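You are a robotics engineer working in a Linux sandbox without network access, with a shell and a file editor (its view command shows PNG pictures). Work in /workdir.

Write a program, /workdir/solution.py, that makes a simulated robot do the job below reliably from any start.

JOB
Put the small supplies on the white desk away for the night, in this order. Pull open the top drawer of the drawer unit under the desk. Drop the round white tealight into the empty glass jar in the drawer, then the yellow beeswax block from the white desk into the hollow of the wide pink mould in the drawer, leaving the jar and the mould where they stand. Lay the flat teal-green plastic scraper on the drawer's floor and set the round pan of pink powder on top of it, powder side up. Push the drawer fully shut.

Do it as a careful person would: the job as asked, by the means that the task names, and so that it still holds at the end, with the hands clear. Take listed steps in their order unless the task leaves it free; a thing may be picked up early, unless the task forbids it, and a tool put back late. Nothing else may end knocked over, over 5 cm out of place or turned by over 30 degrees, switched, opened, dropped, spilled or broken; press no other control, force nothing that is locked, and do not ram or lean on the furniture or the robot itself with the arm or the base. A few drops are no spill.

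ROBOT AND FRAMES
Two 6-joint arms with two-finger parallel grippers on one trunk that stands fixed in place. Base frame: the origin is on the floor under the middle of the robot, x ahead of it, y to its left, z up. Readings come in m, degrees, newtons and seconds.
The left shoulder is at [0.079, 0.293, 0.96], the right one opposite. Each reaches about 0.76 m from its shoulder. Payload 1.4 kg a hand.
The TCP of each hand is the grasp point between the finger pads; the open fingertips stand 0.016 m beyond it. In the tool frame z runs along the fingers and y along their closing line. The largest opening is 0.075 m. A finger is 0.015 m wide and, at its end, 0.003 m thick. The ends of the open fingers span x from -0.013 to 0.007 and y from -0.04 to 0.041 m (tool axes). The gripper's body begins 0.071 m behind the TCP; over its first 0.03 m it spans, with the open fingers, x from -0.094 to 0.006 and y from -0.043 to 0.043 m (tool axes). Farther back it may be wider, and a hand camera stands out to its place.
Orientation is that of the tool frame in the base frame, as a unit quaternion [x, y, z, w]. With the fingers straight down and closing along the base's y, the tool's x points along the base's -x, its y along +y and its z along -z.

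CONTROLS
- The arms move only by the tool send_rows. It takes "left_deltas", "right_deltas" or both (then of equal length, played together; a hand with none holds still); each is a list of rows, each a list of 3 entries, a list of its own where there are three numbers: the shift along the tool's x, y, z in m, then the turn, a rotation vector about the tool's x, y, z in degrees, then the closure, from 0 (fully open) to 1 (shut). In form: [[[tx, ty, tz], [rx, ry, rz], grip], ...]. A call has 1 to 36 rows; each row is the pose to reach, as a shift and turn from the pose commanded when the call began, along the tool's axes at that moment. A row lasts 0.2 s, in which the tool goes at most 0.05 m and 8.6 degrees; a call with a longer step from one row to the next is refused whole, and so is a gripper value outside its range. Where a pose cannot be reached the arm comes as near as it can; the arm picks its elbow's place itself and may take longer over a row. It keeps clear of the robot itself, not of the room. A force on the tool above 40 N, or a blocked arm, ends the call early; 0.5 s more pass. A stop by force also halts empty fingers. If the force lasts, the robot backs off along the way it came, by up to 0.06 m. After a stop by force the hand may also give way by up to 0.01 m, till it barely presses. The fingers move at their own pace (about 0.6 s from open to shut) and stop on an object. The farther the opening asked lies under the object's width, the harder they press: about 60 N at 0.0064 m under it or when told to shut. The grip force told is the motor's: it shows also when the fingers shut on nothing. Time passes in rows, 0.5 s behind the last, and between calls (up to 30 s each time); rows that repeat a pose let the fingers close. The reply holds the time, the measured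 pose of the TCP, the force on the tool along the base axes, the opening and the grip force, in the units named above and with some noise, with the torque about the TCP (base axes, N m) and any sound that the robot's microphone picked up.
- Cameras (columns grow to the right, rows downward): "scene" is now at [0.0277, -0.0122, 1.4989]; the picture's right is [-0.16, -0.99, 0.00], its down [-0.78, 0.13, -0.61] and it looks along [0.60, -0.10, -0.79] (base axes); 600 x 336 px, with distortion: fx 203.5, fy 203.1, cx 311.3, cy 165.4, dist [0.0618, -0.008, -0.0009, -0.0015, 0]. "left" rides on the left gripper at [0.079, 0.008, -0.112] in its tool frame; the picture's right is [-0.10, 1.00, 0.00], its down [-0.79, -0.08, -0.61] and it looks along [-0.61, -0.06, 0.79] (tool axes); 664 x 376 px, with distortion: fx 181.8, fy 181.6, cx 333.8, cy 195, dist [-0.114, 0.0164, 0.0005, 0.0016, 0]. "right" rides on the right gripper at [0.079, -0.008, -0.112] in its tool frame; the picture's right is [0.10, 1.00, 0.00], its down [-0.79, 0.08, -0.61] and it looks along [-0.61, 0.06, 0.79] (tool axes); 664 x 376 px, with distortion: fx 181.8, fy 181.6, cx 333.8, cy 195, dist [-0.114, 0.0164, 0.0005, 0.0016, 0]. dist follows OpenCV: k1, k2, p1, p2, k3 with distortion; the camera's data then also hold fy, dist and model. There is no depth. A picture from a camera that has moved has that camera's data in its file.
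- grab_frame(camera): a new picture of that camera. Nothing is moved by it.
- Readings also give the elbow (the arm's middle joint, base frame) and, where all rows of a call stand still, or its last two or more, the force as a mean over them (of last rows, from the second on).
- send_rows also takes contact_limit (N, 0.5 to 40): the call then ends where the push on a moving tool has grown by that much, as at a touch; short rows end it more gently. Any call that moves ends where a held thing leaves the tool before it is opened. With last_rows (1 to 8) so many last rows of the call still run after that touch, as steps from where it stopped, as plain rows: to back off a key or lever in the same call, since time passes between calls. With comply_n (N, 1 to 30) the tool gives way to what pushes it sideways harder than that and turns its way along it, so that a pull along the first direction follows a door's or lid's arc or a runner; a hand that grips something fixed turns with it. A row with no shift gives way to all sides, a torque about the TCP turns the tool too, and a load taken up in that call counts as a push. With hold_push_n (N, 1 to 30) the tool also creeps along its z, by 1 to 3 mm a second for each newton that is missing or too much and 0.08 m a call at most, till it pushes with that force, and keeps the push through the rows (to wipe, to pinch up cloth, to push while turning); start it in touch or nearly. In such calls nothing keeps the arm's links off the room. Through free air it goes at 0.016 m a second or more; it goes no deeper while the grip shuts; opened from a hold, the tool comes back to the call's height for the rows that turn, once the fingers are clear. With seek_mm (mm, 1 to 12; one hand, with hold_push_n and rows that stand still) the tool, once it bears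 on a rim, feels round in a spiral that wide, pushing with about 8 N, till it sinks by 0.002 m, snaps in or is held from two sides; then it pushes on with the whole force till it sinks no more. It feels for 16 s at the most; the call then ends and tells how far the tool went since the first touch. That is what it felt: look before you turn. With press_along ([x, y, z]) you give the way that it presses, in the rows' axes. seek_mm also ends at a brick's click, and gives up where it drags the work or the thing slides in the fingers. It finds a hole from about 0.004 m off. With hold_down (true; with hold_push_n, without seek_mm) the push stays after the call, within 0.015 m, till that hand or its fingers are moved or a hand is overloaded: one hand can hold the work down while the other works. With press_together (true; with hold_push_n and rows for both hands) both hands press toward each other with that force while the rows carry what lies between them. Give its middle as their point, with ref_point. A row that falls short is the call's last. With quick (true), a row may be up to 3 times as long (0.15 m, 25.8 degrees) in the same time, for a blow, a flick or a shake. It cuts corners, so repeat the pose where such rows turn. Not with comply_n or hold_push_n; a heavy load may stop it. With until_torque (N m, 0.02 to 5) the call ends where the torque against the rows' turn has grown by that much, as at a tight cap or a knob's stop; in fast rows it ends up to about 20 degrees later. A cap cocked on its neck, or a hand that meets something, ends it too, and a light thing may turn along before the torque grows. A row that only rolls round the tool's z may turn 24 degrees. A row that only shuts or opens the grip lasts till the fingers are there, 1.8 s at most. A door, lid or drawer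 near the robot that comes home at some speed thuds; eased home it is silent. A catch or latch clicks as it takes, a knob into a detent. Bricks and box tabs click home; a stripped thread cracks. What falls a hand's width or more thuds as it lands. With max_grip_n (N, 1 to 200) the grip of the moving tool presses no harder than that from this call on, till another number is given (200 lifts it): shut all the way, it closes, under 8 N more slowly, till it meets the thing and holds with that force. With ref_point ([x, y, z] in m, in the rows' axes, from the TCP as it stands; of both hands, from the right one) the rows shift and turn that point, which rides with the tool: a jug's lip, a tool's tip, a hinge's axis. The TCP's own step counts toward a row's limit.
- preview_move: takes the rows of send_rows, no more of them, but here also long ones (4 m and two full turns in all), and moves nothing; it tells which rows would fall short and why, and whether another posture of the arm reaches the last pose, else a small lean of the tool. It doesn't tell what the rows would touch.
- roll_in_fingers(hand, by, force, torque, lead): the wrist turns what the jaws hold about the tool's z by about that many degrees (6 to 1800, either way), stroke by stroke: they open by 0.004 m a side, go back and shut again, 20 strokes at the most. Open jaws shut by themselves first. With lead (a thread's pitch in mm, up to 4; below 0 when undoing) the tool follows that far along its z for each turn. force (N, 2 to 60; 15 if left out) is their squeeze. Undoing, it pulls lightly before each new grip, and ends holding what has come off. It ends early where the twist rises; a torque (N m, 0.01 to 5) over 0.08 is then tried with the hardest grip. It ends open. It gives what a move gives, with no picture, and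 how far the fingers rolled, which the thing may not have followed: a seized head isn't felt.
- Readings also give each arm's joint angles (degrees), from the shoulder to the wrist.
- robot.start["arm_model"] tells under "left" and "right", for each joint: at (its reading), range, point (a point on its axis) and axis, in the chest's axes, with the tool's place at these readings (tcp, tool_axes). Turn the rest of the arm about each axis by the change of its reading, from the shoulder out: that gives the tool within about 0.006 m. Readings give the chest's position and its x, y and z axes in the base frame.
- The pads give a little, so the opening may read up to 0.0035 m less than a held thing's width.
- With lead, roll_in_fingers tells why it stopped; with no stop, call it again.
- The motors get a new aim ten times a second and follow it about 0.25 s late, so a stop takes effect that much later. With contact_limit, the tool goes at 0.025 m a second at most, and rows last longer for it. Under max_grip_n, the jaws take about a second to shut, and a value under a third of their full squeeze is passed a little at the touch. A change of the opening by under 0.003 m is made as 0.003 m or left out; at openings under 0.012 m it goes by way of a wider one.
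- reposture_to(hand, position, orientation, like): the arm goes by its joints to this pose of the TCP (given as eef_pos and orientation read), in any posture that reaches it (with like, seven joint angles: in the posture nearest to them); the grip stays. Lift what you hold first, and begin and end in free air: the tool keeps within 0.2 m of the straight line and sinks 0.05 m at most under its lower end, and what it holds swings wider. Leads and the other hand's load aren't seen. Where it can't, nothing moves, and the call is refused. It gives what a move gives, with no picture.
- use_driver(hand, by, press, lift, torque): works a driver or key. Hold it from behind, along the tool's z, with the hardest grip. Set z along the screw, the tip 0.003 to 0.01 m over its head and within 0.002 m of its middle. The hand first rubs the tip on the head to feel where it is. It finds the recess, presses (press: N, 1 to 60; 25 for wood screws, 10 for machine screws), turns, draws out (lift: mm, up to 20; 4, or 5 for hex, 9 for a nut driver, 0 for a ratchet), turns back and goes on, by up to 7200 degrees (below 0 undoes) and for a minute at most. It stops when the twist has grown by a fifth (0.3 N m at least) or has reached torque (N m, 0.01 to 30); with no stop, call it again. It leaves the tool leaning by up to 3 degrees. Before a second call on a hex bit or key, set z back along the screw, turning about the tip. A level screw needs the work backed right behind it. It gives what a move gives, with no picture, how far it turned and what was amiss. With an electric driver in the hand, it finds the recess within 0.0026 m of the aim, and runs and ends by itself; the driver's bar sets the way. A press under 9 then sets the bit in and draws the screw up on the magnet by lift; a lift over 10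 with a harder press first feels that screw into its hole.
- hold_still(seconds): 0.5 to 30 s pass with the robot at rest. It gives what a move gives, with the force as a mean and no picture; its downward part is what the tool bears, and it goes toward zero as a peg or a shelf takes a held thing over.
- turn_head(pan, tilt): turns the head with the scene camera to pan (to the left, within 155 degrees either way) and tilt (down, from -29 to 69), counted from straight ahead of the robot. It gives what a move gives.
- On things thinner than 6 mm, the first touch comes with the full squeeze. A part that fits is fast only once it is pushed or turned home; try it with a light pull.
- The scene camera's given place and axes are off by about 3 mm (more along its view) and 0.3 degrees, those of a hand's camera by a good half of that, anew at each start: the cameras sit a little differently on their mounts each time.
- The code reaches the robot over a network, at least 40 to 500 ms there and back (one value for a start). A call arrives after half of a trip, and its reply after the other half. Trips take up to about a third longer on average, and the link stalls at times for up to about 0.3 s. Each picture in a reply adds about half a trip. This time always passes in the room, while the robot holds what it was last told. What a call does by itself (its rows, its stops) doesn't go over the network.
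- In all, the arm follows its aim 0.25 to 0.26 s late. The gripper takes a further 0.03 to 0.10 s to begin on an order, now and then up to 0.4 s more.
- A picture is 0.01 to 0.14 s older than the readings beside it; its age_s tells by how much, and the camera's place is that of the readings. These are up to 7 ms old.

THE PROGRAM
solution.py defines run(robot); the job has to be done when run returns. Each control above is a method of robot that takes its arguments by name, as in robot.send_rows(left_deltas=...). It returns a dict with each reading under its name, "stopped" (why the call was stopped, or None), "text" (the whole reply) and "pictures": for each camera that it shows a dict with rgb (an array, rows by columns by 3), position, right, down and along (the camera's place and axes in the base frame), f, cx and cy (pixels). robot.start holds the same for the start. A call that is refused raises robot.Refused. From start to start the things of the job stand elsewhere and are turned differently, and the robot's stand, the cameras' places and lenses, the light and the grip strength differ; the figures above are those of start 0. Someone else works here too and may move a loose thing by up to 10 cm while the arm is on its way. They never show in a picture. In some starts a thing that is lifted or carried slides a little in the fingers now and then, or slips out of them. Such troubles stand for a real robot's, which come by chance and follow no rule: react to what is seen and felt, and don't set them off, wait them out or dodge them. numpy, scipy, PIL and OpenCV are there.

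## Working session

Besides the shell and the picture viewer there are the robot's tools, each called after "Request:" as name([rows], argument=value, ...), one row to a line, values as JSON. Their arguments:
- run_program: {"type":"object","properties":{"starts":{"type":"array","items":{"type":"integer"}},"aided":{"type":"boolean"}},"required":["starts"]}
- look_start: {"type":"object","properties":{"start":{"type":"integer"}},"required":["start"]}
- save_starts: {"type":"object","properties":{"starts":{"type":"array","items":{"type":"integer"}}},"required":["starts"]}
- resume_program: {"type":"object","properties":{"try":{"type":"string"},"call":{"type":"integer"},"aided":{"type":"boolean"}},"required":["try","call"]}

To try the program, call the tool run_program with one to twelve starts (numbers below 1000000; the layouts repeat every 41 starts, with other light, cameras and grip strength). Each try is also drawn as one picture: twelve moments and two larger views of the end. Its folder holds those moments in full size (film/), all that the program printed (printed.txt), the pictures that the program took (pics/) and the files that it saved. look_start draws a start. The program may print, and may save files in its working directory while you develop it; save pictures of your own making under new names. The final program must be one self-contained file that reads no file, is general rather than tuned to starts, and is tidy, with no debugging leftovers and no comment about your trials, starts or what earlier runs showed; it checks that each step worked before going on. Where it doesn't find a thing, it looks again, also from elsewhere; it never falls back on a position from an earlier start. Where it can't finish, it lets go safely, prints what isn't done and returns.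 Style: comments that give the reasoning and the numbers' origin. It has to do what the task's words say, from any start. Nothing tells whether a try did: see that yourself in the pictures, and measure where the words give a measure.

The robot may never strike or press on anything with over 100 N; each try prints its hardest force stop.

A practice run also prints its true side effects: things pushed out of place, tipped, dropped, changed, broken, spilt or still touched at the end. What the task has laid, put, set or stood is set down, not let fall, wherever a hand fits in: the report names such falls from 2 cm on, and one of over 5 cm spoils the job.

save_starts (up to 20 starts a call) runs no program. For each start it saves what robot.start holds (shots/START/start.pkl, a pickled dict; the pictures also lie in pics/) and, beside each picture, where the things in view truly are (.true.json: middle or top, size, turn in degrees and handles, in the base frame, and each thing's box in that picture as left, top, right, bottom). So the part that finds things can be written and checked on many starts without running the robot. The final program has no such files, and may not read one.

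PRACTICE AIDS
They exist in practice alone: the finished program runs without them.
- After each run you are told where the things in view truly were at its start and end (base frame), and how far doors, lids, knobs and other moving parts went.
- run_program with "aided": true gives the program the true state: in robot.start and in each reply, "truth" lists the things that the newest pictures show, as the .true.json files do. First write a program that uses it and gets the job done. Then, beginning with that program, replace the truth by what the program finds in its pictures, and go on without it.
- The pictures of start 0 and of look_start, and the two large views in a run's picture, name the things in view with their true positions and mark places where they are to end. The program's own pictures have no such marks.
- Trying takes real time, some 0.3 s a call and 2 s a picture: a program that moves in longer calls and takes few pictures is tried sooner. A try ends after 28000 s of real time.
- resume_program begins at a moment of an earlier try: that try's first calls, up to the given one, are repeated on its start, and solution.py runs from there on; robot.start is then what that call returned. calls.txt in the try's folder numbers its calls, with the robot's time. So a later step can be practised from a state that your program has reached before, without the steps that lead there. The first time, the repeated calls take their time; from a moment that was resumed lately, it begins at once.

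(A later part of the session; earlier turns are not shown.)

```bash
cd /workdir && cat src/p3*.py
```

```text
# -------------------------------------------------------------------- an arm
# A joint comes to rest this far short of its command, against the way it last moved (friction).
DEAD_BAND = rad([0.22, 0.68, 0.65, 0.42, 0.38, 0.3])
LEVER = np.array([0.45, 0.45, 0.35, 0.25, 0.18, 0.1])      # m of travel for a radian of each joint
STIFFNESS = np.array([80, 80, 80, 20, 10, 10.0])           # N m a radian, from how the tool gives under a push
FULL_OPEN = 0.075
# How the offsets of the tool's four angles are shared among the joints, as fitted to hand pictures of
# known places: the pitch is mostly the wrist's.
SHARES = np.array([[1, 0, 0, 0, 0, 0], [0, 0, 0.15, 0.85, 0, 0], [0, 0, 0, 0, 1, 0], [0, 0, 0, 0, 0, 1]])


class Load:
    """A thing between the fingers: where and how it was taken, and where its middle and its outline
    are in the tool's axes."""

    def __init__(self, thing, arm):
        pos, rot = arm.pose()
        self.thing, self.tilt, self.heading = thing, tilt_of(rot), heading_of(rot)
        middle = thing.pos + thing.height / 2 * UP
        self.middle = (middle - pos) @ rot * [1, 0, 1]      # the fingers have centred it
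        self.shape = (thing.outline() - middle) @ rot


class Arm:
    """One arm. Postures `q` are joint readings; poses are where the tool truly is."""

    def __init__(self, robot, hand, world):
        self.robot, self.hand, self.world = robot, hand, world
        self.other = None
        # The true tool axes differ from the read ones by an offset in each of tool_angles(). These
        # explain the TCP's error but for a shift of some mm. Both are learnt from the hand's pictures.
        self.offset, self.offset_cov = np.zeros(4), np.eye(4) * rad(2.0) ** 2
        self.shift = np.zeros(3)
        self.band = np.stack([-DEAD_BAND, DEAD_BAND])
        self.grip = 0.0
        self.load = None
        self.barred = []                    # postures that it could not get to or past, to be shunned from then on
        self.note(robot.start)
        self.command = self.q.copy()

    def note(self, reply):
        self.pos = np.array(reply[self.hand + "_eef_pos"], float)
        self.q = inverse(self.hand, self.pos, Rotation.from_quat(reply[self.hand + "_orientation"]).as_matrix())
        self.width, self.force = reply[self.hand + "_width"], np.array(reply[self.hand + "_force"])
        self.heard = str(reply.get("heard"))

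    def errors(self):
        """What has to be added to the joint readings, and then to the TCP. The readings' TCP is
        right where the hand points down 0.41 m ahead of the arm's mount, a little over the desk."""
        bias = self.offset @ SHARES
        right = inverse(self.hand, mount(self.hand) + [0.41, 0, -0.18], pointing(0.0, 0.0))
        return bias, self.shift + forward(self.hand, right)[0] - forward(self.hand, right + bias)[0]

    def pose(self, q=None):
        bias, shift = self.errors()
        pos, rot, _ = forward(self.hand, (self.q if q is None else q) + bias)
        return pos + shift, rot

    def solve(self, pos, rot):
        bias, shift = self.errors()
        return inverse(self.hand, pos - shift, rot) - bias

    # ---- clearance
    def spheres(self, q, width=None):
        """Centres and radii: fingertips, the rest of the hand, what it holds, and the arm. With
        `width`, those of an empty hand that is open so far."""
        pad = [0, (self.width if width is None else width) / 2, 0, 0]
        fingers = np.stack([FINGER + pad, (FINGER + pad) * [1, -1, 1, 1]], 1).reshape(-1, 4)
        balls = np.vstack([fingers, BODY, CAMERA_BALL * [1, SIDE[self.hand], 1, 1]])
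        if self.load and width is None:
            balls = np.vstack([balls, np.pad(self.load.middle + self.load.shape, ((0, 0), (0, 1)))])
        (pos, rot), points = self.pose(q), forward(self.hand, q)[2]
        on_hand = pos[..., None, :] + balls[:, :3] @ np.swapaxes(rot, -1, -2)
        first, second, share = LINKS[:, 0].astype(int), LINKS[:, 1].astype(int), LINKS[:, 2:3]
        on_arm = points[..., first, :] * (1 - share) + points[..., second, :] * share
        return np.concatenate([on_hand, on_arm], -2), np.r_[balls[:, 3], LINKS[:, 3]]

    def clearance(self, q, width=None, skip=(), touch=()):
        """The least gap to anything but the other arm, for each posture; -1 where a joint is out of range.
        Solids in `skip` do not count, those in `touch` only for what lies behind the fingertips."""
        q = np.asarray(q)
        gaps = np.full(q.shape[:-1], -1.0)
        valid = slack(q) > 0
        if not valid.any():
            return gaps
        centres, radii = self.spheres(q[valid], width)
        centres = centres.astype(np.float32)
        least = np.full(len(centres), 1.0)
        for name, solid in self.world.solids(skip).items():
            gap = distance(centres, np.float32(solid)) - radii
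            if name in ("platform", self.hand + "_foot"):
                gap[:, -1] = 1.0            # the upper arm is mounted on it
            least = np.minimum(least, gap[:, TIPS if name in touch else 0:].min(1))
        # The camera on its rod can fold back against its own arm.
        camera = centres[:, 2 * len(FINGER) + len(BODY), None]
        gap = np.linalg.norm(camera - centres[:, -len(LINKS) + 1:], axis=-1) - radii[-len(LINKS) + 1:]
        for barred in self.barred:
            least = np.minimum(least, np.abs((q[valid] - barred) * LEVER).sum(1) / 4 - 0.015)
        gaps[valid] = np.minimum(least, gap.min(1) - CAMERA_BALL[3] - 0.025)
        return gaps

    def gap_to_other(self, q):
        """The gap to the other arm's hand and links, beyond 40 mm."""
        centres, radii = self.spheres(q)
        theirs, their_radii = (values[-len(LINKS) - 8::2] for values in self.other.spheres(self.other.q))
        return (np.linalg.norm(centres[:, ::2, None] - theirs, axis=-1) - radii[::2, None] - their_radii).min((1, 2)) - 0.04

    def can_reach(self, pos, rot, skip, touch):
        """Whether a planned pose is still good after a correction; a little less room will do."""
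        q = self.solve(pos, rot)
        gap = self.clearance(np.clip(q, Q_LOW + 1e-3, Q_HIGH - 1e-3), self.width, skip, touch)
        return slack(q) > -rad(2) and gap > -0.003

    # ---- moving
    def send(self, commands, grips, **limits):
        """Play commanded postures as rows. False if the robot stopped or fell short."""
        for start in range(0, len(commands), 36):
            pos0, rot0, _ = forward(self.hand, self.command)
            pos, rot, _ = forward(self.hand, commands[start:start + 36])
            turns = Rotation.from_matrix(rot0.T @ rot).as_rotvec(degrees=True)
            rows = [[shift.tolist(), spin.tolist(), float(grip)]
                    for shift, spin, grip in zip((pos - pos0) @ rot0, turns, grips[start:])]
            reply = self.robot.send_rows(**{self.hand + "_deltas": rows}, **limits)
            self.note(reply)
            self.other.note(reply)
            halted = reply["stopped"] or "out of reach" in reply["text"]
            self.command = self.q.copy() if halted else commands[start:start + 36][-1]      # a halt resets it
            if "would meet" in reply["text"]:
                self.barred.append(self.q)
            if self.load and (self.width < 0.005 or "left the tool" in (reply["stopped"] or "")):
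                self.load = None
                raise Slipped
            if halted:
                return False
        return True

    def follow(self, path, speed=0.15, free=True, press=0.0):
        """Go through the postures of `path` at `speed` (m/s), easing in and out. Each joint is
        commanded ahead by its dead band; in `free` air the band is measured anew afterwards.
        The fingertips bear down with `press` (N)."""
        path = np.vstack([self.q, path])
        pos, rot, _ = forward(self.hand, path)
        spin = Rotation.from_matrix(np.swapaxes(rot[:-1], 1, 2) @ rot[1:]).magnitude()
        # Turning counts as 0.33 m a radian, which keeps a row under the robot's 8.6 degrees.
        steps = np.max([np.linalg.norm(np.diff(pos, axis=0), axis=1), 0.33 * spin,
                        0.25 * np.abs(np.diff(path, axis=0)).max(1)], axis=0)
        along = np.r_[0, np.cumsum(steps + 1e-9)]
        count = int(np.ceil(along[-1] / (0.2 * speed))) + 1
        pace = np.minimum(1, 0.4 * np.minimum(np.arange(count + 1) + 1, np.arange(count, -1, -1) + 1))
        pace = np.r_[pace[:-1], pace[-2:-1], pace[-1:]] if count > 3 else pace
        marks = np.cumsum(pace) / pace.sum() * along[-1]
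        wanted = np.stack([np.interp(marks, along, joint) for joint in path.T], 1)
        lead, commands = self.command - self.q, []
        for step, q in zip(np.diff(np.vstack([self.q, wanted]), axis=0), wanted):
            lead = np.clip(lead + 10 * step, *self.band)
            commands.append(q + lead)
        before, commands = self.q, commands + press * self.give(wanted)[0]
        done = self.send(self.spaced(commands), [self.grip] * 1000)
        if done and free:
            # A lag beyond what friction explains means that the robot's command is not where it was thought.
            lag = np.clip(self.command - self.q, -3 * DEAD_BAND, 3 * DEAD_BAND)
            self.command = self.q + lag
            last = path[-1] - np.array([np.interp(along[-1] - 0.015, along, joint) for joint in path.T])
            moved = (np.abs(last) > rad(0.2)) & (last * (self.q - before) > rad(0.2) * np.abs(last))
            self.band[0] += 0.5 * (moved & (last < 0)) * (np.clip(lag, -2 * DEAD_BAND, 0) - self.band[0])
            self.band[1] += 0.5 * (moved & (last > 0)) * (np.clip(lag, 0, 2 * DEAD_BAND) - self.band[1])
        return done

    def give(self, q):
        """The change of command that makes the fingertips press straight down with 1 N, and how far
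        that would take them in free air."""
        pos, rot, _ = forward(self.hand, q[..., None, :] + 1e-5 * np.eye(7, 6))
        height = pos[..., 2] + TIP * rot[..., 2, 2]
        lever = (height[..., :6] - height[..., 6:]) / 1e-5
        return -lever / STIFFNESS, (lever ** 2 / STIFFNESS).sum(-1)

    def spaced(self, commands):
        """The commands, with more put between any two that are too far apart for one row."""
        rows = [self.command]
        for q in commands:
            (pos0, pos1), (rot0, rot1), _ = forward(self.hand, np.stack([rows[-1], q]))
            size = max(np.linalg.norm(pos1 - pos0) / 0.044, Rotation.from_matrix(rot0.T @ rot1).magnitude() / rad(7.6))
            rows.extend(np.linspace(rows[-1], q, int(size) + 2)[1:])
        return np.array(rows[1:])

    def line(self, pos, rot=None):
        """Postures along the straight way from here to a pose."""
        pos0, rot0 = self.pose()
        rot = rot0 if rot is None else rot
        spin = Rotation.from_matrix(rot0.T @ rot).as_rotvec()
        count = int(max(np.linalg.norm(pos - pos0) / 0.01, np.linalg.norm(spin) / 0.05)) + 2
        share = np.linspace(0, 1, count)[1:, None]
        return self.solve(pos0 + share * (pos - pos0), rot0 @ Rotation.from_rotvec(share * spin).as_matrix())

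    def move(self, pos, rot=None, speed=0.08, free=True, press=0.0):
        """Go straight to a pose, as far as the joints allow."""
        path = self.line(pos, rot)
        return self.follow(np.clip(path, Q_LOW - rad(2), Q_HIGH + rad(2)), speed, free, press)

    def nudge(self, shift):
        """Move the command on by `shift`, slowly, wherever the arm itself has got to."""
        pos, rot, _ = forward(self.hand, self.command)
        rows = inverse(self.hand, pos + np.linspace(0, 1, 4)[1:, None] * shift, np.stack([rot] * 3))
        return self.send(np.clip(rows, Q_LOW - rad(2), Q_HIGH + rad(2)), [self.grip] * 3)

    def settle(self, pos, rot, within=0.0015):
        """Work off what friction has left of the way to a pose, joint by joint."""
        goal = np.clip(self.solve(pos, rot), Q_LOW - rad(2), Q_HIGH + rad(2))
        for _ in range(6):
            error, lead = goal - self.q, self.command - self.q
            if np.linalg.norm(self.pose(goal)[0] - self.pose()[0]) < within:
                return
            # A joint that has to turn back first crosses most of its dead band.
            back = (np.abs(error * LEVER) > 0.0005) & (lead * np.sign(error) < 0.4 * DEAD_BAND)
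            lead = np.clip(np.where(back, 0.4 * DEAD_BAND * np.sign(error), lead), -4 * DEAD_BAND, 4 * DEAD_BAND)
            rows = self.spaced([goal + lead] * 2)
            if not self.send(rows, [self.grip] * len(rows)):
                return

    def bear_down(self, most):
        """Sink in steps of 7 mm, by `most` at the most, until something bears the hand. Friction hides
        the force of so light a touch, but the readings falling behind tell of it. The first step does
        not count, as joints that turn back stand still in it. The last is taken back, to ease the push."""
        start = self.pose()[0][2]
        for step in range(int(most / 0.007) + 3):
            before, (change, sink) = self.pose()[0][2], self.give(self.q)
            self.send(self.command + np.linspace(0, 0.007 / sink, 3)[1:, None] * change, [self.grip] * 2)
            if step and before - self.pose()[0][2] < 0.0025:
                self.send(self.command[None] - 0.006 / sink * change, [self.grip])
                return
            if start - self.pose()[0][2] > most:
                return

    def fingers(self, opening, force=None):
        """Open to a width, or with `force` shut on whatever lies between the pads."""
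        self.grip = 1.0 if force else float(np.clip(1 - opening / FULL_OPEN, 0, 1))
        limits = {"max_grip_n": force} if force else {}
        rows = 7 if force else 3
        self.send(np.tile(self.command, (rows, 1)), [self.grip] * rows, **limits)


# -------------------------------------------------------------- finding a way
def find_way(start, goal, postures, gap_at, low, high, rng):
    """A clear way between two points of some space, by two random trees that grow together.
    `postures` maps points to joint angles and `gap_at` postures to their spare clearance."""
    def steps(a, b):
        qa, qb = postures(np.stack([a, b]))
        return np.linspace(a, b, int(max(np.abs((qb - qa) * LEVER).sum(), 0.2 * np.abs(b - a).max()) / 0.015) + 2)

    def reach(a, b):
        """The last clear point on the way from a to b, and whether that is b."""
        points = steps(a, b)
        q = postures(points)
        bad = gap_at(q) < 0
        bad[1:] |= np.abs(np.diff(q, axis=0)).max(1) > 0.35
        bad[0] = False
        return (points[max(bad.argmax() - 2, 0)], False) if bad.any() else (b, True)

    trees = [[(start, None)], [(goal, None)]]
    way = [start, goal] if reach(start, goal)[1] else None
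    for count in range(500):
        if way:
            break
        grown, other = trees[count % 2], trees[1 - count % 2]
        spread = rng.choice([0.08, 0.16, 0.3]) * (high - low)
        aim = np.clip(start + rng.random() * (goal - start) + rng.normal(size=len(start)) * spread, low, high)
        ends = []
        for tree in (grown, other):
            near = min(tree, key=lambda node: np.abs((node[0] - aim) / (high - low)).sum())
            aim, met = reach(near[0], aim)
            tree.append((aim, near))
            ends.append(tree[-1])
        if met:
            halves = [[], []]
            for half, node in zip(halves, ends[::-1] if count % 2 else ends):
                while node:
                    half.append(node[0])
                    node = node[1]
            way = halves[0][::-1] + halves[1][1:]
    if way is None:
        return None
    for _ in range(40 if len(way) > 2 else 0):      # take short cuts
        i, j = np.sort(rng.integers(0, len(way) - 1, 2))
        a, b = (way[k] + rng.random() * (way[k + 1] - way[k]) for k in (i, j))
        if i < j and reach(a, b)[1]:
            way = way[:i + 1] + [a, b] + way[j + 1:]
    return postures(np.vstack([steps(a, b)[1:] for a, b in zip(way, way[1:])]))
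```

```bash
cd /workdir && cat src/p4*.py
```

```text
# ------------------------------------------------------------------ pictures
class View:
    """A picture with its camera. `hidden` marks where the robot itself is in the way."""

    def __init__(self, picture):
        self.rgb = picture["rgb"].astype(np.float32)
        self.grey = self.rgb.mean(2)
        self.focal = np.array([picture["f"], picture.get("fy", picture["f"])])
        self.centre = np.array([picture["cx"], picture["cy"]])
        self.dist = np.array(picture.get("dist", np.zeros(5)), float)
        self.pos = np.array(picture["position"], float)
        self.rot = Rotation.from_matrix(np.stack([picture[k] for k in ("right", "down", "along")], 1)).as_matrix()
        self.hidden = np.zeros(self.grey.shape, np.uint8)

    def pixels(self, local, limit=5.5):
        """Pixels of points given in the camera's own axes; far outside where there are none."""
        xy = local[..., :2] / np.maximum(local[..., 2:], 1e-4)
        x, y, r2 = xy[..., 0], xy[..., 1], (xy ** 2).sum(-1)
        k1, k2, p1, p2, _ = self.dist
        bent = xy * (1 + k1 * r2 + k2 * r2 * r2)[..., None] + np.stack(
            [2 * p1 * x * y + p2 * (r2 + 2 * x * x), p1 * (r2 + 2 * y * y) + 2 * p2 * x * y], -1)
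        return np.where((r2 < limit)[..., None], bent * self.focal + self.centre, -999.0)

    def project(self, points):
        return self.pixels((points - self.pos) @ self.rot)

    def ray(self, uv):
        """The directions in which pixels look."""
        xy = (uv - self.centre) / self.focal
        for _ in range(12):
            local = np.concatenate([xy, np.ones_like(xy[..., :1])], -1)
            xy = np.clip(xy + (uv - self.pixels(local, np.inf)) / self.focal, -2.5, 2.5)
        return unit(local) @ self.rot.T

    def meet(self, uv, z):
        """Where the pixels' rays meet a level."""
        ray = self.ray(uv)
        return self.pos + ray * (z - self.pos[2]) / np.minimum(ray[..., 2:], -1e-3)

    def at(self, uv, image):
        """The image between its pixels; NaN outside of it and behind the robot."""
        place = [uv[..., 1], uv[..., 0]]
        blocked = map_coordinates(self.hidden, place, order=0, cval=1) > 0
        return np.where(blocked, np.nan, map_coordinates(image, place, order=1, mode="nearest"))

    def sample(self, points, image):
        return self.at(self.project(points), image)

    def hide_balls(self, centres, radii):
        """Mark spheres as hidden, by their outline as seen from the camera."""
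        angles = np.linspace(0, 2 * np.pi, 14)[:, None]
        for centre, radius in zip(centres, radii):
            sight = centre - self.pos
            side = unit(np.cross(sight, [0.3, 0.5, 0.8]))
            rim = centre + radius * (np.cos(angles) * side + np.sin(angles) * np.cross(unit(sight), side))
            self.hide_hull(rim)

    def hide_hull(self, points, grow=0):
        uv = self.project(points)
        uv = uv[uv[:, 0] > -999]
        if len(uv) > 2:
            hull = cv2.convexHull(np.round(uv).astype(np.int32))
            cv2.fillConvexPoly(self.hidden, hull, 1)
            if grow:
                cv2.polylines(self.hidden, [hull], True, 1, 2 * grow)

    def hide_robot(self, arms):
        x, y, z = combos([-0.08, 0.16], np.linspace(-0.42, 0.42, 15), [0.865, 0.9])
        self.hide_hull(np.stack([x, y, z], 1))
        for arm in arms:
            centres, radii = arm.spheres(arm.q)
            shoulder, elbow = forward(arm.hand, arm.q)[2][:2]
            self.hide_balls(centres, radii + 0.012)
            self.hide_balls(shoulder + np.linspace(-0.15, 1, 8)[:, None] * (elbow - shoulder), [0.052] * 8)

    def segments(self):
        """Straight edges: for each, the normal of its plane of sight, the ray to its middle
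        (both in the camera's axes) and the angle that it spans."""
        x, y = np.meshgrid(np.arange(-420.0, 420), np.arange(-260.0, 240))
        focal = self.focal[0]
        uv = self.pixels(np.stack([x / focal, y / focal, np.ones_like(x)], -1)).astype(np.float32)
        flat = cv2.remap(self.grey, uv[..., 0], uv[..., 1], cv2.INTER_CUBIC, borderMode=cv2.BORDER_REPLICATE)
        found = cv2.createLineSegmentDetector(cv2.LSD_REFINE_STD, 0.8, 0.8, 1.0).detect(
            flat.clip(0, 255).astype(np.uint8))[0]
        ends = np.zeros((0, 2, 2)) if found is None else found.reshape(-1, 2, 2)
        rays = unit(np.concatenate([(ends - [420, 260]) / focal, np.ones(ends.shape[:2] + (1,))], -1))
        share = np.linspace(0, 1, 9)[:, None]
        along = self.pixels(rays[:, :1] * (1 - share) + rays[:, 1:] * share)
        normals = np.cross(rays[:, 0], rays[:, 1])
        span = np.linalg.norm(normals, axis=1)
        keep = (span > 0.07) & (np.isnan(self.at(along, self.grey)).mean(1) < 0.3)
        return unit(normals[keep]), unit(rays[keep].sum(1)), span[keep]


def robust_step(residual, jacobian, sigma, prior_info, prior_pull, scale):
    """One Gauss-Newton step in which residuals well beyond `scale` lose their weight."""
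    weight = 1 / (1 + (residual / scale) ** 2) ** 2 / sigma ** 2
    info = jacobian.T @ (jacobian * weight[:, None]) + prior_info
    return -np.linalg.solve(info, jacobian.T @ (weight * residual) + prior_info @ prior_pull), info


def learn_tilt(arm, view):
    """Most straight edges in the room run along the desk's three axes. How they lie in a hand's
    picture tells the hand's true orientation to about 0.3 degrees, and so the arm's offsets."""
    normals, middles, span = view.segments()
    sigma = np.hypot(0.004 / span, 0.004)           # 0.75 px over the length, and 0.25 degrees
    angles = tool_angles(arm.q)
    in_tool = tool_axes(*angles).T @ view.rot

    def misfit(offset):
        axes = (tool_axes(*(angles + offset)) @ in_tool).T @ arm.world.axes
        return normals @ axes / np.maximum(np.sqrt(1 - (middles @ axes) ** 2), 0.2)

    # Play in the gears shifts the offsets a little from posture to posture.
    cov = arm.offset_cov + np.eye(4) * rad(0.25) ** 2
    offset, rows, info = arm.offset.copy(), np.arange(len(span)), np.linalg.inv(cov)
    for width in (0.06, 0.03, 0.015, 0.008, 0.004, 0, 0, 0):
        all_three = misfit(offset)
        nearest = np.abs(all_three).argmin(1)
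        residual = all_three[rows, nearest]
        jacobian = np.stack([(misfit(offset + 1e-5 * e)[rows, nearest] - residual) / 1e-5 for e in np.eye(4)], 1)
        step, info = robust_step(residual, jacobian, sigma, np.linalg.inv(cov), offset - arm.offset,
                                 2 * np.hypot(sigma, width))
        offset += step
    arm.offset, arm.offset_cov = offset, np.linalg.inv(info)


def hand_view(arm, picture):
    """The view of a hand's camera, put where the camera truly is."""
    view = View(picture)
    pos, read, _ = forward(arm.hand, arm.q)
    view.hide_robot([arm.other])
    for side in (1, -1):                            # its own fingers and body
        pad = arm.width / 2
        finger = [[x, side * (pad + y), z] for x, z, thick in ((0.007, 0.016, 0.003), (-0.006, 0.016, 0.003),
                  (0.008, -0.058, 0.026), (-0.095, -0.058, 0.026)) for y in (0, thick)]
        view.hide_hull(pos + np.array(finger) @ read.T, grow=5)
    body = np.stack(combos([-0.095, 0.008], [-0.048, 0.048], [-0.056, -0.087]), 1)
    view.hide_hull(pos + body @ read.T, grow=4)
    column = np.stack(combos([-0.06, -0.012], [-0.032, 0.032], [-0.08, -0.11, -0.13]), 1)
    view.hide_hull(pos + column @ read.T, grow=4)
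    learn_tilt(arm, view)
    true_pos, true_rot = arm.pose()
    view.pos, view.rot = true_pos + true_rot @ read.T @ (view.pos - pos), true_rot @ read.T @ view.rot
    return view


def edge_offsets(view, uv, normals, image, reach):
    """Where along each normal (px, within `reach`) the image falls most steeply, and how steeply
    (NaN where that cannot be seen)."""
    steps = np.arange(-reach, reach + 0.1, 0.5)
    profile = view.at(uv[:, None] + steps[:, None] * normals[:, None], image)
    fall = gaussian_filter1d(-np.gradient(profile, 0.5, axis=1), 1.0, axis=1, truncate=2)
    blocked = np.isnan(fall[:, len(steps) // 2])
    fall = np.nan_to_num(fall)
    k, rows = fall[:, 1:-1].argmax(1) + 1, np.arange(len(uv))
    before, peak, after = fall[rows, k - 1], fall[rows, k], fall[rows, k + 1]
    strength = np.where((before == 0) | (after == 0) | (peak < np.maximum(before, after)), 0, peak)
    return steps[k] + 0.5 * summit(before, peak, after), np.where(blocked, np.nan, strength)


def summit(before, peak, after):
    """Where the parabola through three evenly spaced values is highest, in steps from the middle one."""
    return np.clip(0.5 * (before - after) / np.minimum(before - 2 * peak + after, -1e-9), -1, 1)


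def box_mean(image, rows, cols, least=0.25):
    """For each cell, the mean of `image` over the given offsets (from, to); NaN where less than
    the share `least` of them was seen."""
    kernel = np.zeros((2 * max(np.abs(rows)) + 1, 2 * max(np.abs(cols)) + 1), np.float32)
    r, c = kernel.shape[0] // 2, kernel.shape[1] // 2
    kernel[r + rows[0]:r + rows[1] + 1, c + cols[0]:c + cols[1] + 1] = 1
    return kernel_mean(image, kernel, least)


def kernel_mean(image, kernel, least):
    kernel = np.float32(kernel / kernel.sum())
    total, seen = (cv2.filter2D(np.float32(layer), -1, kernel, borderType=cv2.BORDER_CONSTANT)
                   for layer in (np.nan_to_num(image), np.isfinite(image)))
    return np.where(seen > least, total / np.maximum(seen, 1e-3), np.nan)


# ------------------------------------------------------------ finding the desk
def find_desk(view):
    """The desk frame (origin, heading) from the free corner of the white top, or None."""
    # The room's level edges run two ways, at right angles: this gives the heading but for quarter turns.
    normals, _, span = view.segments()
    level = np.cross(normals @ view.rot.T, UP)
    headings, trial = np.arctan2(level[:, 1], level[:, 0]), rad(np.arange(0, 90, 0.25))
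    votes = (span * np.exp(-(wrap(trial[:, None] - headings, np.pi / 2) / rad(1.2)) ** 2)).sum(1)
    light, cell = np.log(view.rgb[..., 2] + 8), 0.005        # blue parts the white top best from the beige floor
    a, u = np.meshgrid(*[np.arange(-1.3, 1.3, cell)] * 2, indexing="ij")
    best = (0.0, None, None)
    for heading in trial[votes.argmax()] + np.arange(4) * np.pi / 2:
        plane = np.stack([a, u, np.full_like(a, DESK_TOP)], -1) @ turn(2, heading).T
        top = view.sample(plane, light)
        # A corner is bright inside both of its edges, and the strip behind the front edge is even.
        front = box_mean(top, (-6, -2), (-110, -4)) - box_mean(top, (2, 6), (-110, -4))
        end = box_mean(top, (-60, -4), (-6, -2)) - box_mean(top, (-60, -4), (2, 6))
        beyond = np.nan_to_num(box_mean(top, (-6, -2), (4, 24)) - box_mean(top, (2, 6), (4, 24)))
        rough = box_mean(np.abs(top - box_mean(top, (-3, 3), (-3, 3))), (-60, -4), (-100, -4))
        score = np.nan_to_num(np.minimum(front, end) + 0.3 * (front + end) - np.abs(beyond) - 5 * rough, nan=-1)
        # The handle faces the robot, and is ahead of it and within its reach.
        ahead = a * np.cos(heading) - (u - DESK_END) * np.sin(heading)
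        score[(a > -0.03) | (ahead < 0.15) | (np.hypot(a, u - DESK_END) > 0.9)] = -1
        k = np.unravel_index(score.argmax(), score.shape)
        if score[k] > best[0]:
            best = (score[k], plane[k], heading)
    if best[1] is None:
        return None
    # Fit the two edges to a fraction of a pixel. Points and outward normals are from the corner.
    front, end = np.linspace(-0.7, -0.01, 70), np.linspace(-0.33, -0.01, 40)
    points = np.vstack([np.outer(front, [0, 1, 0]), np.outer(end, [1, 0, 0])])
    outward = np.repeat([[1, 0, 0], [0, 1, 0]], [len(front), len(end)], axis=0)
    fit = np.r_[best[1][:2], best[2]]

    def place(x, shift=0.0):
        return view.project(np.r_[x[:2], DESK_TOP] + (points + shift) @ turn(2, x[2]).T)

    for reach in (4, 3, 2, 2):
        uv = place(fit)
        run = unit(place(fit, 0.001 * np.cross(UP, outward)) - uv)
        normals = np.stack([-run[:, 1], run[:, 0]], 1)
        offset, strength = edge_offsets(view, uv, normals, view.grey, reach)
        jacobian = np.stack([((place(fit + 1e-5 * e) - uv) * normals).sum(1) / 1e-5 for e in np.eye(3)], 1)
        good = strength > 3
        if min(good[:len(front)].sum(), good[len(front):].sum()) < 8:
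            return None
        fit += robust_step(-offset[good], jacobian[good], 0.3, np.eye(3), np.zeros(3), reach / 2)[0]
    return np.r_[fit[:2], 0] - turn(2, fit[2]) @ [DESK_EDGE, DESK_END, 0], wrap(fit[2])


def find_front(view, world):
    """How far the drawer's front is from where it was expected, as a hand's camera sees it from
    close by: the shift that best lays the panel's upper and lower edge and the shiny bar on the picture."""
    light, along = gaussian_filter(np.log(view.grey + 8), 0.6), world.axes[:, 1]
    a, z = combos(*[np.arange(-0.033, 0.0331, 0.0015)] * 2)

    def edge(line_a, line_z, half, aside=0.0):
        points = world.point(world.opening + line_a + a[:, None], np.linspace(-half, half, 24), line_z + z[:, None])
        sight = points - view.pos
        across = unit(np.cross(along, sight))
        step = across * 0.004 * np.linalg.norm(sight, axis=-1, keepdims=True)       # about 0.7 px
        points = points + aside * across
        return np.nan_to_num(np.tanh((view.sample(points + step, light) - view.sample(points - step, light)) / 0.08))

    score = sum(np.abs(edge(PANEL_FACE, level, PANEL_HALF - 0.02).mean(1)) for level in (PANEL_TOP, PANEL_FOOT))
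    for aside, weight in ((0.0, 0.2), (0.003, 0.3), (0.006, 0.6), (0.0105, -0.5), (0.014, -0.3)):
        score += weight * sum(np.abs(edge(0.0, BAR_Z, 0.06, side * aside)).mean(1) for side in (1, -1))
    k = (score - 0.08 * (a ** 2 + z ** 2) / 0.015 ** 2).argmax()
    return np.array([a[k], 0, z[k]]) @ world.axes.T
```

```bash
cd /workdir && cat src/p5*.py
```

```text
# -------------------------------------------------------------- finding things
# The coloured part of each thing, from the middle of its foot, as measured in close pictures. Of the
# pan it is the powder. The scraper is ground to an edge at one end, and the mould tapers to its foot.
SHAPE = {"pan": circle(0.0217, 0.012),
         "block": np.vstack([rounded(0.0435, 0.0285, 0.001, 0), rounded(0.0435, 0.0285, 0.001, 0.0155)]),
         "scraper": np.vstack([rounded(0.0735, 0.0485, 0.004, 0), rounded(0.049, 0.0485, 0.003, 0.0065, -0.012)]),
         "mould": np.vstack([rounded(0.1, 0.1, 0.012, 0), rounded(0.11, 0.11, 0.012, 0.033)])}
# Colours in the plane of log(R/G) and log(B/G): the hue's range in degrees and the least saturation.
COLOUR = {"block": (-95, -52, 0.25), "scraper": (155, 215, 0.17), "pan": (11, 50, 0.22),
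          "mould": (9, 45, 0.4), "roller": (-15, 10, 0.4), "pegs": (-80, -40, 0.17)}
# The colourless things are drawn, as upright cones (radius and height of both ends, in mm) painted one
# over the other, with the log of their brightness against the surroundings as fitted to close
# pictures. The tealight: its shadow, the cup's wall, the cup's inside, the wax and the wick. The jar:
# its thick foot, its wall, the hollow, the bright rim and the mouth.
DRAWING = {name: [(np.vstack([circle(r0, z0), circle(r1, z1)]) / 1000, shade) for r0, z0, r1, z1, shade in cones]
           for name, cones in {
    "tealight": [(22.5, 0, 19, 17, -0.07), (19, 0, 19, 17, -0.12), (19, 17, 19, 17, -0.19),
                 (18, 15.5, 18, 15.5, 0.04), (0.6, 15.5, 0.6, 19.5, -0.22)],
    "jar": [(25.5, 0, 31.5, 68, -0.03), (25, 15, 33, 68, 0.13), (20, 12, 31, 68, 0.03),
            (31.5, 68, 31.5, 68, 0.2), (27.6, 68, 27.6, 68, 0.04)]}.items()}
# The least match for a thing that is expected at a place, and for one that might be anywhere. In plain
# view the tealight scores 0.6 to 0.9 and the jar 0.3 to 0.75; other things up to 0.55 and 0.4.
KNOWN_MATCH, NEW_MATCH = {"tealight": 0.45, "jar": 0.28}, {"tealight": 0.6, "jar": 0.45}
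GRAIN = 0.007               # detail fainter than this (in log brightness) is the camera's own


def regions(world):
    """Where loose things can lie: the level of the desk and of the drawer's floor, each with its
    bounds (a from, a to, u from, u to)."""
    found = {DESK_TOP: (-CLEAR_DEPTH, DESK_EDGE, -0.62, DESK_END)}
    if world.opening > 0.3:
        found[FLOOR_Z] = (PANEL_FACE, world.opening + INNER_FRONT, -INNER_HALF, INNER_HALF)
    return found


def within(world, points, bounds, margin=0.0):
    a, u, _ = np.moveaxis(world.local(points), -1, 0)
    return (a > bounds[0] + margin) & (a < bounds[1] - margin) & (u > bounds[2] + margin) & (u < bounds[3] - margin)


def cuts(eye, points, solid):
    """Whether the straight line from `eye` to each point passes through a box."""
    x, y, yaw, half_l, half_w, _, low, high = solid
    middle, half = np.array([x, y, (low + high) / 2]), np.array([half_l, half_w, (high - low) / 2])
    begin, run = (eye - middle) @ turn(2, yaw), (points - eye) @ turn(2, yaw) + 1e-9
    one, two = (-half - begin) / run, (half - begin) / run
    return np.maximum(np.minimum(one, two).max(-1), 0) < np.minimum(np.maximum(one, two).min(-1), 1)


def detail(image):
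    """Fine detail alone, without the grain and without soft shadows and gleams."""
    return cv2.GaussianBlur(image, (0, 0), 0.7) - cv2.GaussianBlur(image, (0, 0), 2.5)


class Sight:
    """What one view shows of the loose things."""

    def __init__(self, view, world):
        self.view, self.world = view, world
        # The desk and the drawer are white, so their middle colour is the camera's cast.
        white = np.vstack([world.point(*combos(np.linspace(a0, a1, 24)[1:-1], np.linspace(u0, u1, 30)[1:-1]), level + 0.001)
                           for level, (a0, a1, u0, u1) in regions(world).items()])
        white = white[self.in_sight(white)]
        tint = np.stack([view.sample(white, view.rgb[..., k]) for k in range(3)], 1)
        tint = np.median((tint + 1) / (tint + 1).mean(1, keepdims=True), axis=0) if len(white) > 10 else np.ones(3)
        self.rgb = view.rgb / np.float32(tint)
        light = np.log(self.rgb + 10)
        self.chroma = light[..., [0, 2]] - light[..., 1:2]
        smooth = cv2.GaussianBlur(self.chroma, (0, 0), 0.7)
        self.hue = np.degrees(np.arctan2(smooth[..., 1], smooth[..., 0]))
        self.saturation = np.hypot(smooth[..., 0], smooth[..., 1])
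        # Hard edges and glints are held down, or they would drown the faint ones that are sought.
        # From straight above, the jar's rim is less bright than speckled, so speckle counts as brightness.
        grey = light.mean(2)
        speckle = np.minimum(np.abs(grey - cv2.GaussianBlur(grey, (0, 0), 0.7)), 0.03)
        self.fine = {name: 0.07 * np.tanh(detail(image) / 0.07)
                     for name, image in (("tealight", grey), ("jar", grey + 8 * speckle))}

    def in_sight(self, points):
        """Which points are in the picture, with neither the robot nor the furniture before them."""
        seen = np.isfinite(self.view.sample(points, self.view.grey))
        solids = self.world.solids()
        for name in ("desk", "unit", "panel", "near_wall", "far_wall", "front_wall"):
            if name in solids:
                seen &= ~cuts(self.view.pos, points, solids[name])
        return seen

    # ---- coloured things
    def coloured(self, name):
        low, high, least = COLOUR[name]
        return ((self.hue - low) % 360 < high - low) & (self.saturation > least) & (self.view.hidden == 0)

    def cover(self, points):
        """The pixels in sight within the outline of some points."""
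        mask, uv = np.zeros_like(self.view.hidden), self.view.project(points)
        uv = uv[uv[:, 0] > -999]
        if len(uv) > 2:
            cv2.fillConvexPoly(mask, cv2.convexHull(np.int32(np.round(8 * uv))), 1, shift=3)
        return (mask > 0) & (self.view.hidden == 0)

    def fit(self, name, start, spread, reaches=(10, 7, 4, 3, 2, 2)):
        """Fit a thing's outline to the edges of its colour. `start` is x, y, z and heading, and
        `spread` how well each is known. Gives the fit and the shares of the outline that are in
        sight and that match."""
        view, hue = self.view, rad(np.mean(COLOUR[name][:2]))
        start, info = np.array(start, float), np.diag(1 / np.square(spread))
        fit, axis = start.copy(), np.float32([np.cos(hue), np.sin(hue)])
        # Ratios of colours take no notice of shading, but only differences put a blurred edge where it is.
        coarse, exact = self.chroma @ axis, (self.rgb[..., [0, 2]] - self.rgb[..., 1:2]) @ axis / 60

        def body(x):
            return SHAPE[name] @ turn(2, x[3]).T + x[:3]

        for reach in reaches:
            local = (body(fit) - view.pos) @ view.rot
            if local[:, 2].min() < 0.02:
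                return fit, 0.0, 0.0
            flat = local[:, :2] / local[:, 2:]
            first = cv2.convexHull(np.float32(flat), returnPoints=False)[:, 0]
            second = np.roll(first, -1)
            along = np.r_[0, np.cumsum(np.linalg.norm(flat[second] - flat[first], axis=1) + 1e-9)]
            marks = np.interp((np.arange(64) + 0.5) / 64 * along[-1], along, np.arange(len(along)))
            first, second, share = first[marks.astype(int)], second[marks.astype(int)], marks[:, None] % 1

            def outline(x, on=0.0):
                return body(x)[first] * (1 - share - on) + body(x)[second] * (share + on)

            uv = view.project(outline(fit))
            run = unit(view.project(outline(fit, 0.01)) - uv)
            normals = np.stack([run[:, 1], -run[:, 0]], 1)
            offset, strength = edge_offsets(view, uv, normals, coarse if reach > 3 else exact, reach)
            seen = np.isfinite(strength) & self.in_sight(outline(fit) + 0.012 * UP)
            good = seen & (strength > 0.03)
            jacobian = np.stack([((view.project(outline(fit + 1e-5 * e)) - uv) * normals).sum(1) / 1e-5
                                 for e in np.eye(4)], 1)[good]
            step = np.zeros(4)
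            for scale in (2 * reach, reach, reach / 2):
                step += robust_step(jacobian @ step - offset[good], jacobian, 0.8, info, fit + step - start, scale)[0]
            fit += step
        close = np.abs(jacobian @ step - offset[good]) < 0.9
        return fit, seen.mean(), close.sum() / max(seen.sum(), 1)

    def search_coloured(self, name, level, known):
        """Of the patches of a thing's colour, the one that its shape fits best: foot and heading, or None."""
        view, mask, middle = self.view, self.coloured(name), SHAPE[name].mean(0) * UP
        bounds = regions(self.world).get(DESK_TOP if level > PANEL_TOP else FLOOR_Z)
        count, labels, stats, centres = cv2.connectedComponentsWithStats(np.uint8(mask))
        best = (0.55, None)

        def overlap(x, patch):
            shown = self.cover(SHAPE[name] @ turn(2, x[3]).T + x[:3])
            return (shown & mask).sum() / max((shown | patch).sum(), 1)

        for k in np.argsort(-stats[1:, 4])[:12] + 1:
            patch, pos = labels == k, view.meet(centres[k], level + middle[2]) - middle
            if not (bounds and within(self.world, pos, bounds, -0.01) and self.in_sight(pos[None] + middle + 0.01 * UP)[0]):
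                continue
            if not 0.25 < stats[k, 4] / max(self.cover(SHAPE[name] + pos).sum(), 1) < 2.5 or stats[k, 4] < 8:
                continue
            if name == "block" and level < PANEL_TOP and np.median(self.saturation[patch]) < 0.37:
                continue                # the wooden pegs in the drawer have nearly its hue, but are paler
            starts = [np.r_[pos, yaw] for yaw in rad(np.arange(0, 1 if name == "pan" else 180, 15))]
            starts += [np.r_[known.pos, known.yaw]] if known else []
            start = max(starts, key=lambda x: overlap(x, patch))
            for half_turn in (0, np.pi) if name == "scraper" else (0,):
                fit, seen, match = self.fit(name, start + [0, 0, 0, half_turn], [0.03, 0.03, 0.012, 0.3])
                fit, seen, match = self.fit(name, fit, [0.05, 0.05, 0.03, 0.3], (4, 3, 2))
                quality = 0.5 * (overlap(fit, patch) + match)
                if seen > 0.55 and match > 0.4 and abs(fit[2] - level) < 0.05 and quality > best[0]:
                    best = (quality, fit)
        return best[1]

    # ---- colourless things
    def match(self, name, pos, reach):
        """Slide the drawing of a thing at `pos` over the picture, by up to `reach` px. Gives how well
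        it matches at best and the place there, at the same distance. The measure is the mean of the
        correlations of its six sectors, so that no single strong edge passes for the thing."""
        view, top = self.view, pos + SIZE[name][2] * UP
        patches, middle = [view.project(pos + points) for points, _ in DRAWING[name]], view.project(top)
        corner = np.floor(np.vstack(patches).min(0)).astype(int) - 4
        size = np.ceil(np.vstack(patches).max(0)).astype(int) + 5 - corner
        if corner.min() < -900 or size.max() > 200:
            return 0.0, pos
        canvas = np.zeros(4 * size[::-1], np.float32)
        for uv, (_, shade) in zip(patches, DRAWING[name]):
            cv2.fillConvexPoly(canvas, cv2.convexHull(np.int32(np.round(32 * (uv - corner) + 12))), shade, shift=3)
        drawing = detail(cv2.resize(canvas, tuple(size), interpolation=cv2.INTER_AREA))
        shift = np.float32([[1, 0, reach - corner[0]], [0, 1, reach - corner[1]]])
        window, hidden = (cv2.warpAffine(image, shift, tuple(size + 2 * reach)) for image in (self.fine[name], view.hidden))
        window[hidden > 0] = 0
        inked = cv2.dilate(np.abs(drawing), np.ones((3, 3))) > 0.004
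        x, y = np.meshgrid(*[np.arange(n) - at for n, at in zip(size, middle - corner)])
        sector, score = np.int32(np.arctan2(y, x) % (2 * np.pi) // (np.pi / 3)), 0.0
        for k in range(6):
            weight = np.float32(inked & (sector == k))
            power = np.maximum(cv2.matchTemplate(window ** 2, weight, cv2.TM_CCORR), 0) + GRAIN ** 2 * weight.sum()
            score = score + (cv2.matchTemplate(window, drawing * weight, cv2.TM_CCORR)
                             / np.sqrt(power * (drawing ** 2 * weight).sum() + 1e-12) / 6)
        row, col = np.add(np.unravel_index(score[1:-1, 1:-1].argmax(), (2 * reach - 1,) * 2), 1)
        across, down = score[row, col - 1:col + 2], score[row - 1:row + 2, col]
        part = np.array([summit(*across), summit(*down)])
        best = score[row, col] + 0.25 * part @ [across[2] - across[0], down[2] - down[0]]
        ray = view.ray(middle + [col, row] + part - reach)
        return best, pos + view.pos + ray * np.linalg.norm(top - view.pos) - top

    def match_freely(self, name, pos, reach=3):
        """The same, with the distance found from the thing's size."""
        def tries(scales, reach):
            sight = pos + SIZE[name][2] * UP - self.view.pos
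            return [self.match(name, pos + scale * sight, reach) for scale in scales], sight

        pos = max(tries([-0.06, 0, 0.06], reach)[0], key=lambda one: one[0])[1]
        fine, sight = tries(np.arange(-0.08, 0.081, 0.02), 3)
        scores = np.array([score for score, _ in fine])
        k = scores[1:-1].argmax() + 1
        return scores[k], fine[k][1] + 0.02 * summit(*gaussian_filter1d(scores, 0.7)[k - 1:k + 2]) * sight

    def scale(self, points):
        """Pixels to a metre at some points, the way in which the lens stretches them most."""
        return np.max([np.linalg.norm(self.view.project(points + 0.01 * axis) - self.view.project(points), axis=-1)
                       for axis in np.eye(3)], axis=0) / 0.01

    def follow_drawn(self, name, pos, reach):
        """How well a colourless thing matches within `reach` (m) of where it should be, and its foot."""
        top = pos + SIZE[name][2] * UP
        if not self.in_sight(top + circle(0.015, 0)).any() or not 170 < self.scale(top) < 3000:
            return 0.0, pos
        return self.match_freely(name, pos, int(reach * self.scale(top)) + 3)

    def search_drawn(self, name, level):
        """The same anywhere on a level. At a flat angle any straight edge looks like a rim, so such
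        places are left to other views."""
        view, rise, bounds = self.view, SIZE[name][2] * UP, regions(self.world)[level]
        seeds = self.world.point(*combos(np.arange(*bounds[:2], 0.035) + 0.02, np.arange(*bounds[2:], 0.035) + 0.02), level)
        scales = self.scale(seeds + rise)
        usable = self.in_sight(seeds + rise) & (unit(view.pos - seeds - rise)[:, 2] > 0.4) & (scales > 170) & (scales < 3000)
        tries = [self.match(name, seed, int(0.022 * scale) + 2) for seed, scale in zip(seeds[usable], scales[usable])]
        found = []
        for _, pos in sorted(tries, key=lambda one: -one[0])[:6]:
            pos = view.meet(view.project(pos + rise), level + rise[2]) - rise
            tint = self.saturation[self.cover(pos + rise + circle(0.022, 0))]
            if within(self.world, pos, bounds, 0.005) and len(tint) and np.median(tint) < 0.13:
                found.append(self.match_freely(name, pos))
        return max(found, key=lambda one: one[0], default=(0.0, None))

    def wax_in(self, jar):
        """How much it looks as if the tealight stood in the jar, whose floor is 7.5 mm high: up to 0.34
        for an empty jar. Through the glass the drawing matches poorly, but the wax is brighter than the
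        ring round it, and an empty jar's middle is darker."""
        foot, light = jar.pos + 0.0075 * UP, np.log(self.view.grey + 10)
        x, y = combos(*[[0, -0.003, 0.003]] * 2)
        places = foot + np.stack([x, y, 0 * x], 1)[:, None]
        disc, ring = (self.view.sample(places + np.vstack([circle(r / 1000, 0.0165) for r in radii]), light)
                      for radii in ((6, 10, 13, 15.5), (20.5, 22, 23.5)))
        if np.isnan(disc).mean() > 0.3 or not self.in_sight(foot[None] + 0.017 * UP)[0]:
            return 0.0
        contrast = np.nanpercentile(disc, 30, axis=1) - np.nanmedian(ring, axis=1)
        return self.follow_drawn("tealight", foot, 0.01)[0] + contrast[0] + contrast.max()

    # ---- any thing
    def find(self, name, level):
        """Foot and heading of the thing that rests on `level`, or None. How far off it is comes from its size."""
        known = self.world.things.get(name)
        known = known if known and abs(known.pos[2] - level) < 0.05 else None
        if name not in DRAWING:
            return self.search_coloured(name, level, known)
        score, pos = self.follow_drawn(name, known.pos, 0.025) if known else (0.0, None)
        if score < NEW_MATCH[name]:
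            new_score, new_pos = self.search_drawn(name, level)
            score, pos = (new_score, new_pos) if new_score > NEW_MATCH[name] else (score, pos)
        return np.r_[pos, 0] if score > KNOWN_MATCH[name] else None

    def survey(self, levels, unsure):
        """Those things that are in sight, each on one of the `levels` given by its name, and how much
        higher the camera truly is than was thought, where its height is `unsure` (m)."""
        found = {}
        for name in levels:
            for level in levels[name]:
                fit = self.find(name, level) if name not in found and level in regions(self.world) else None
                if fit is None:
                    continue
                top = fit[:3] + SIZE[name][2] * UP
                sight = top - self.view.pos
                # From afar and at a flat angle, the place is too uncertain; and a vessel's own parts can pass for a supply.
                if np.linalg.norm(sight) > 0.2 and unit(sight)[2] > -0.35 or name in SUPPLIES and self.in_vessel(top, level):
                    continue
                # Its size tells the thing's height to 1.5 % and 0.3 px, the camera's aim to 0.3 degrees and 1 mm.
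                by_size = (0.015 ** 2 + (0.3 / (SIZE[name][1] * self.scale(top))) ** 2) * sight[2] ** 2
                found[name] = (fit, level, sight, by_size, 0.005 ** 2 * sight @ sight + 0.001 ** 2)
        gaps = np.array([level - fit[2] for fit, level, *_ in found.values()])
        sigma, rise = np.sqrt([by_size + by_aim for *_, by_size, by_aim in found.values()]), 0.0
        for scale in (1.0, 6 * sigma, 3 * sigma):
            rise += robust_step(rise - gaps, np.ones((len(gaps), 1)), sigma, np.eye(1) / unsure ** 2, [rise], scale)[0][0]
        things = {}
        for name, (fit, level, sight, by_size, by_aim) in found.items():
            pos = fit[:3] + sight / sight[2] * (level - fit[2] - rise) * by_size / (by_size + by_aim)
            things[name] = Thing(name, [*pos[:2], level], fit[3])
        return things, rise

    def in_vessel(self, point, level):
        """Whether the line of sight through a point leads into the jar or the mould."""
        uv = self.view.project(point)
        return level == FLOOR_Z and any(
            distance(self.view.meet(uv, level + 0.02), self.world.things[name].solid()) < 0
            for name in VESSELS if name in self.world.things)

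    def bystander(self, name, level):
        """The rectangle round a coloured thing that is only to be kept clear of. If it is partly
        hidden, what was known of it before is kept."""
        mask = self.coloured(name)
        for thing in self.world.things.values():
            if thing.name not in BYSTANDERS:
                mask &= ~self.cover(thing.outline(0.008))
        rows, cols = np.nonzero(mask)
        points = self.view.meet(np.stack([cols, rows], 1).astype(float), level + 0.008)
        steep = unit(self.view.pos - points)[:, 2] > 0.35
        points = points[steep & within(self.world, points, regions(self.world)[level], 0.004) & self.in_sight(points)]
        if len(points) >= 12:
            points = points[np.linalg.norm(points - np.median(points, axis=0), axis=1) < 0.075]
        if len(points) < 12:
            return None
        middle, sides, angle = cv2.minAreaRect(np.float32(points[:, :2]))
        thing = Thing(name, [*middle, level], rad(angle), (*sides, 0.016, 0.002))
        whole = name not in self.world.things or self.in_sight(thing.outline(0.01) + 0.001 * UP).all()
        return thing if whole and 0.05 < max(sides) < 0.15 and min(sides) > 0.015 else None
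```

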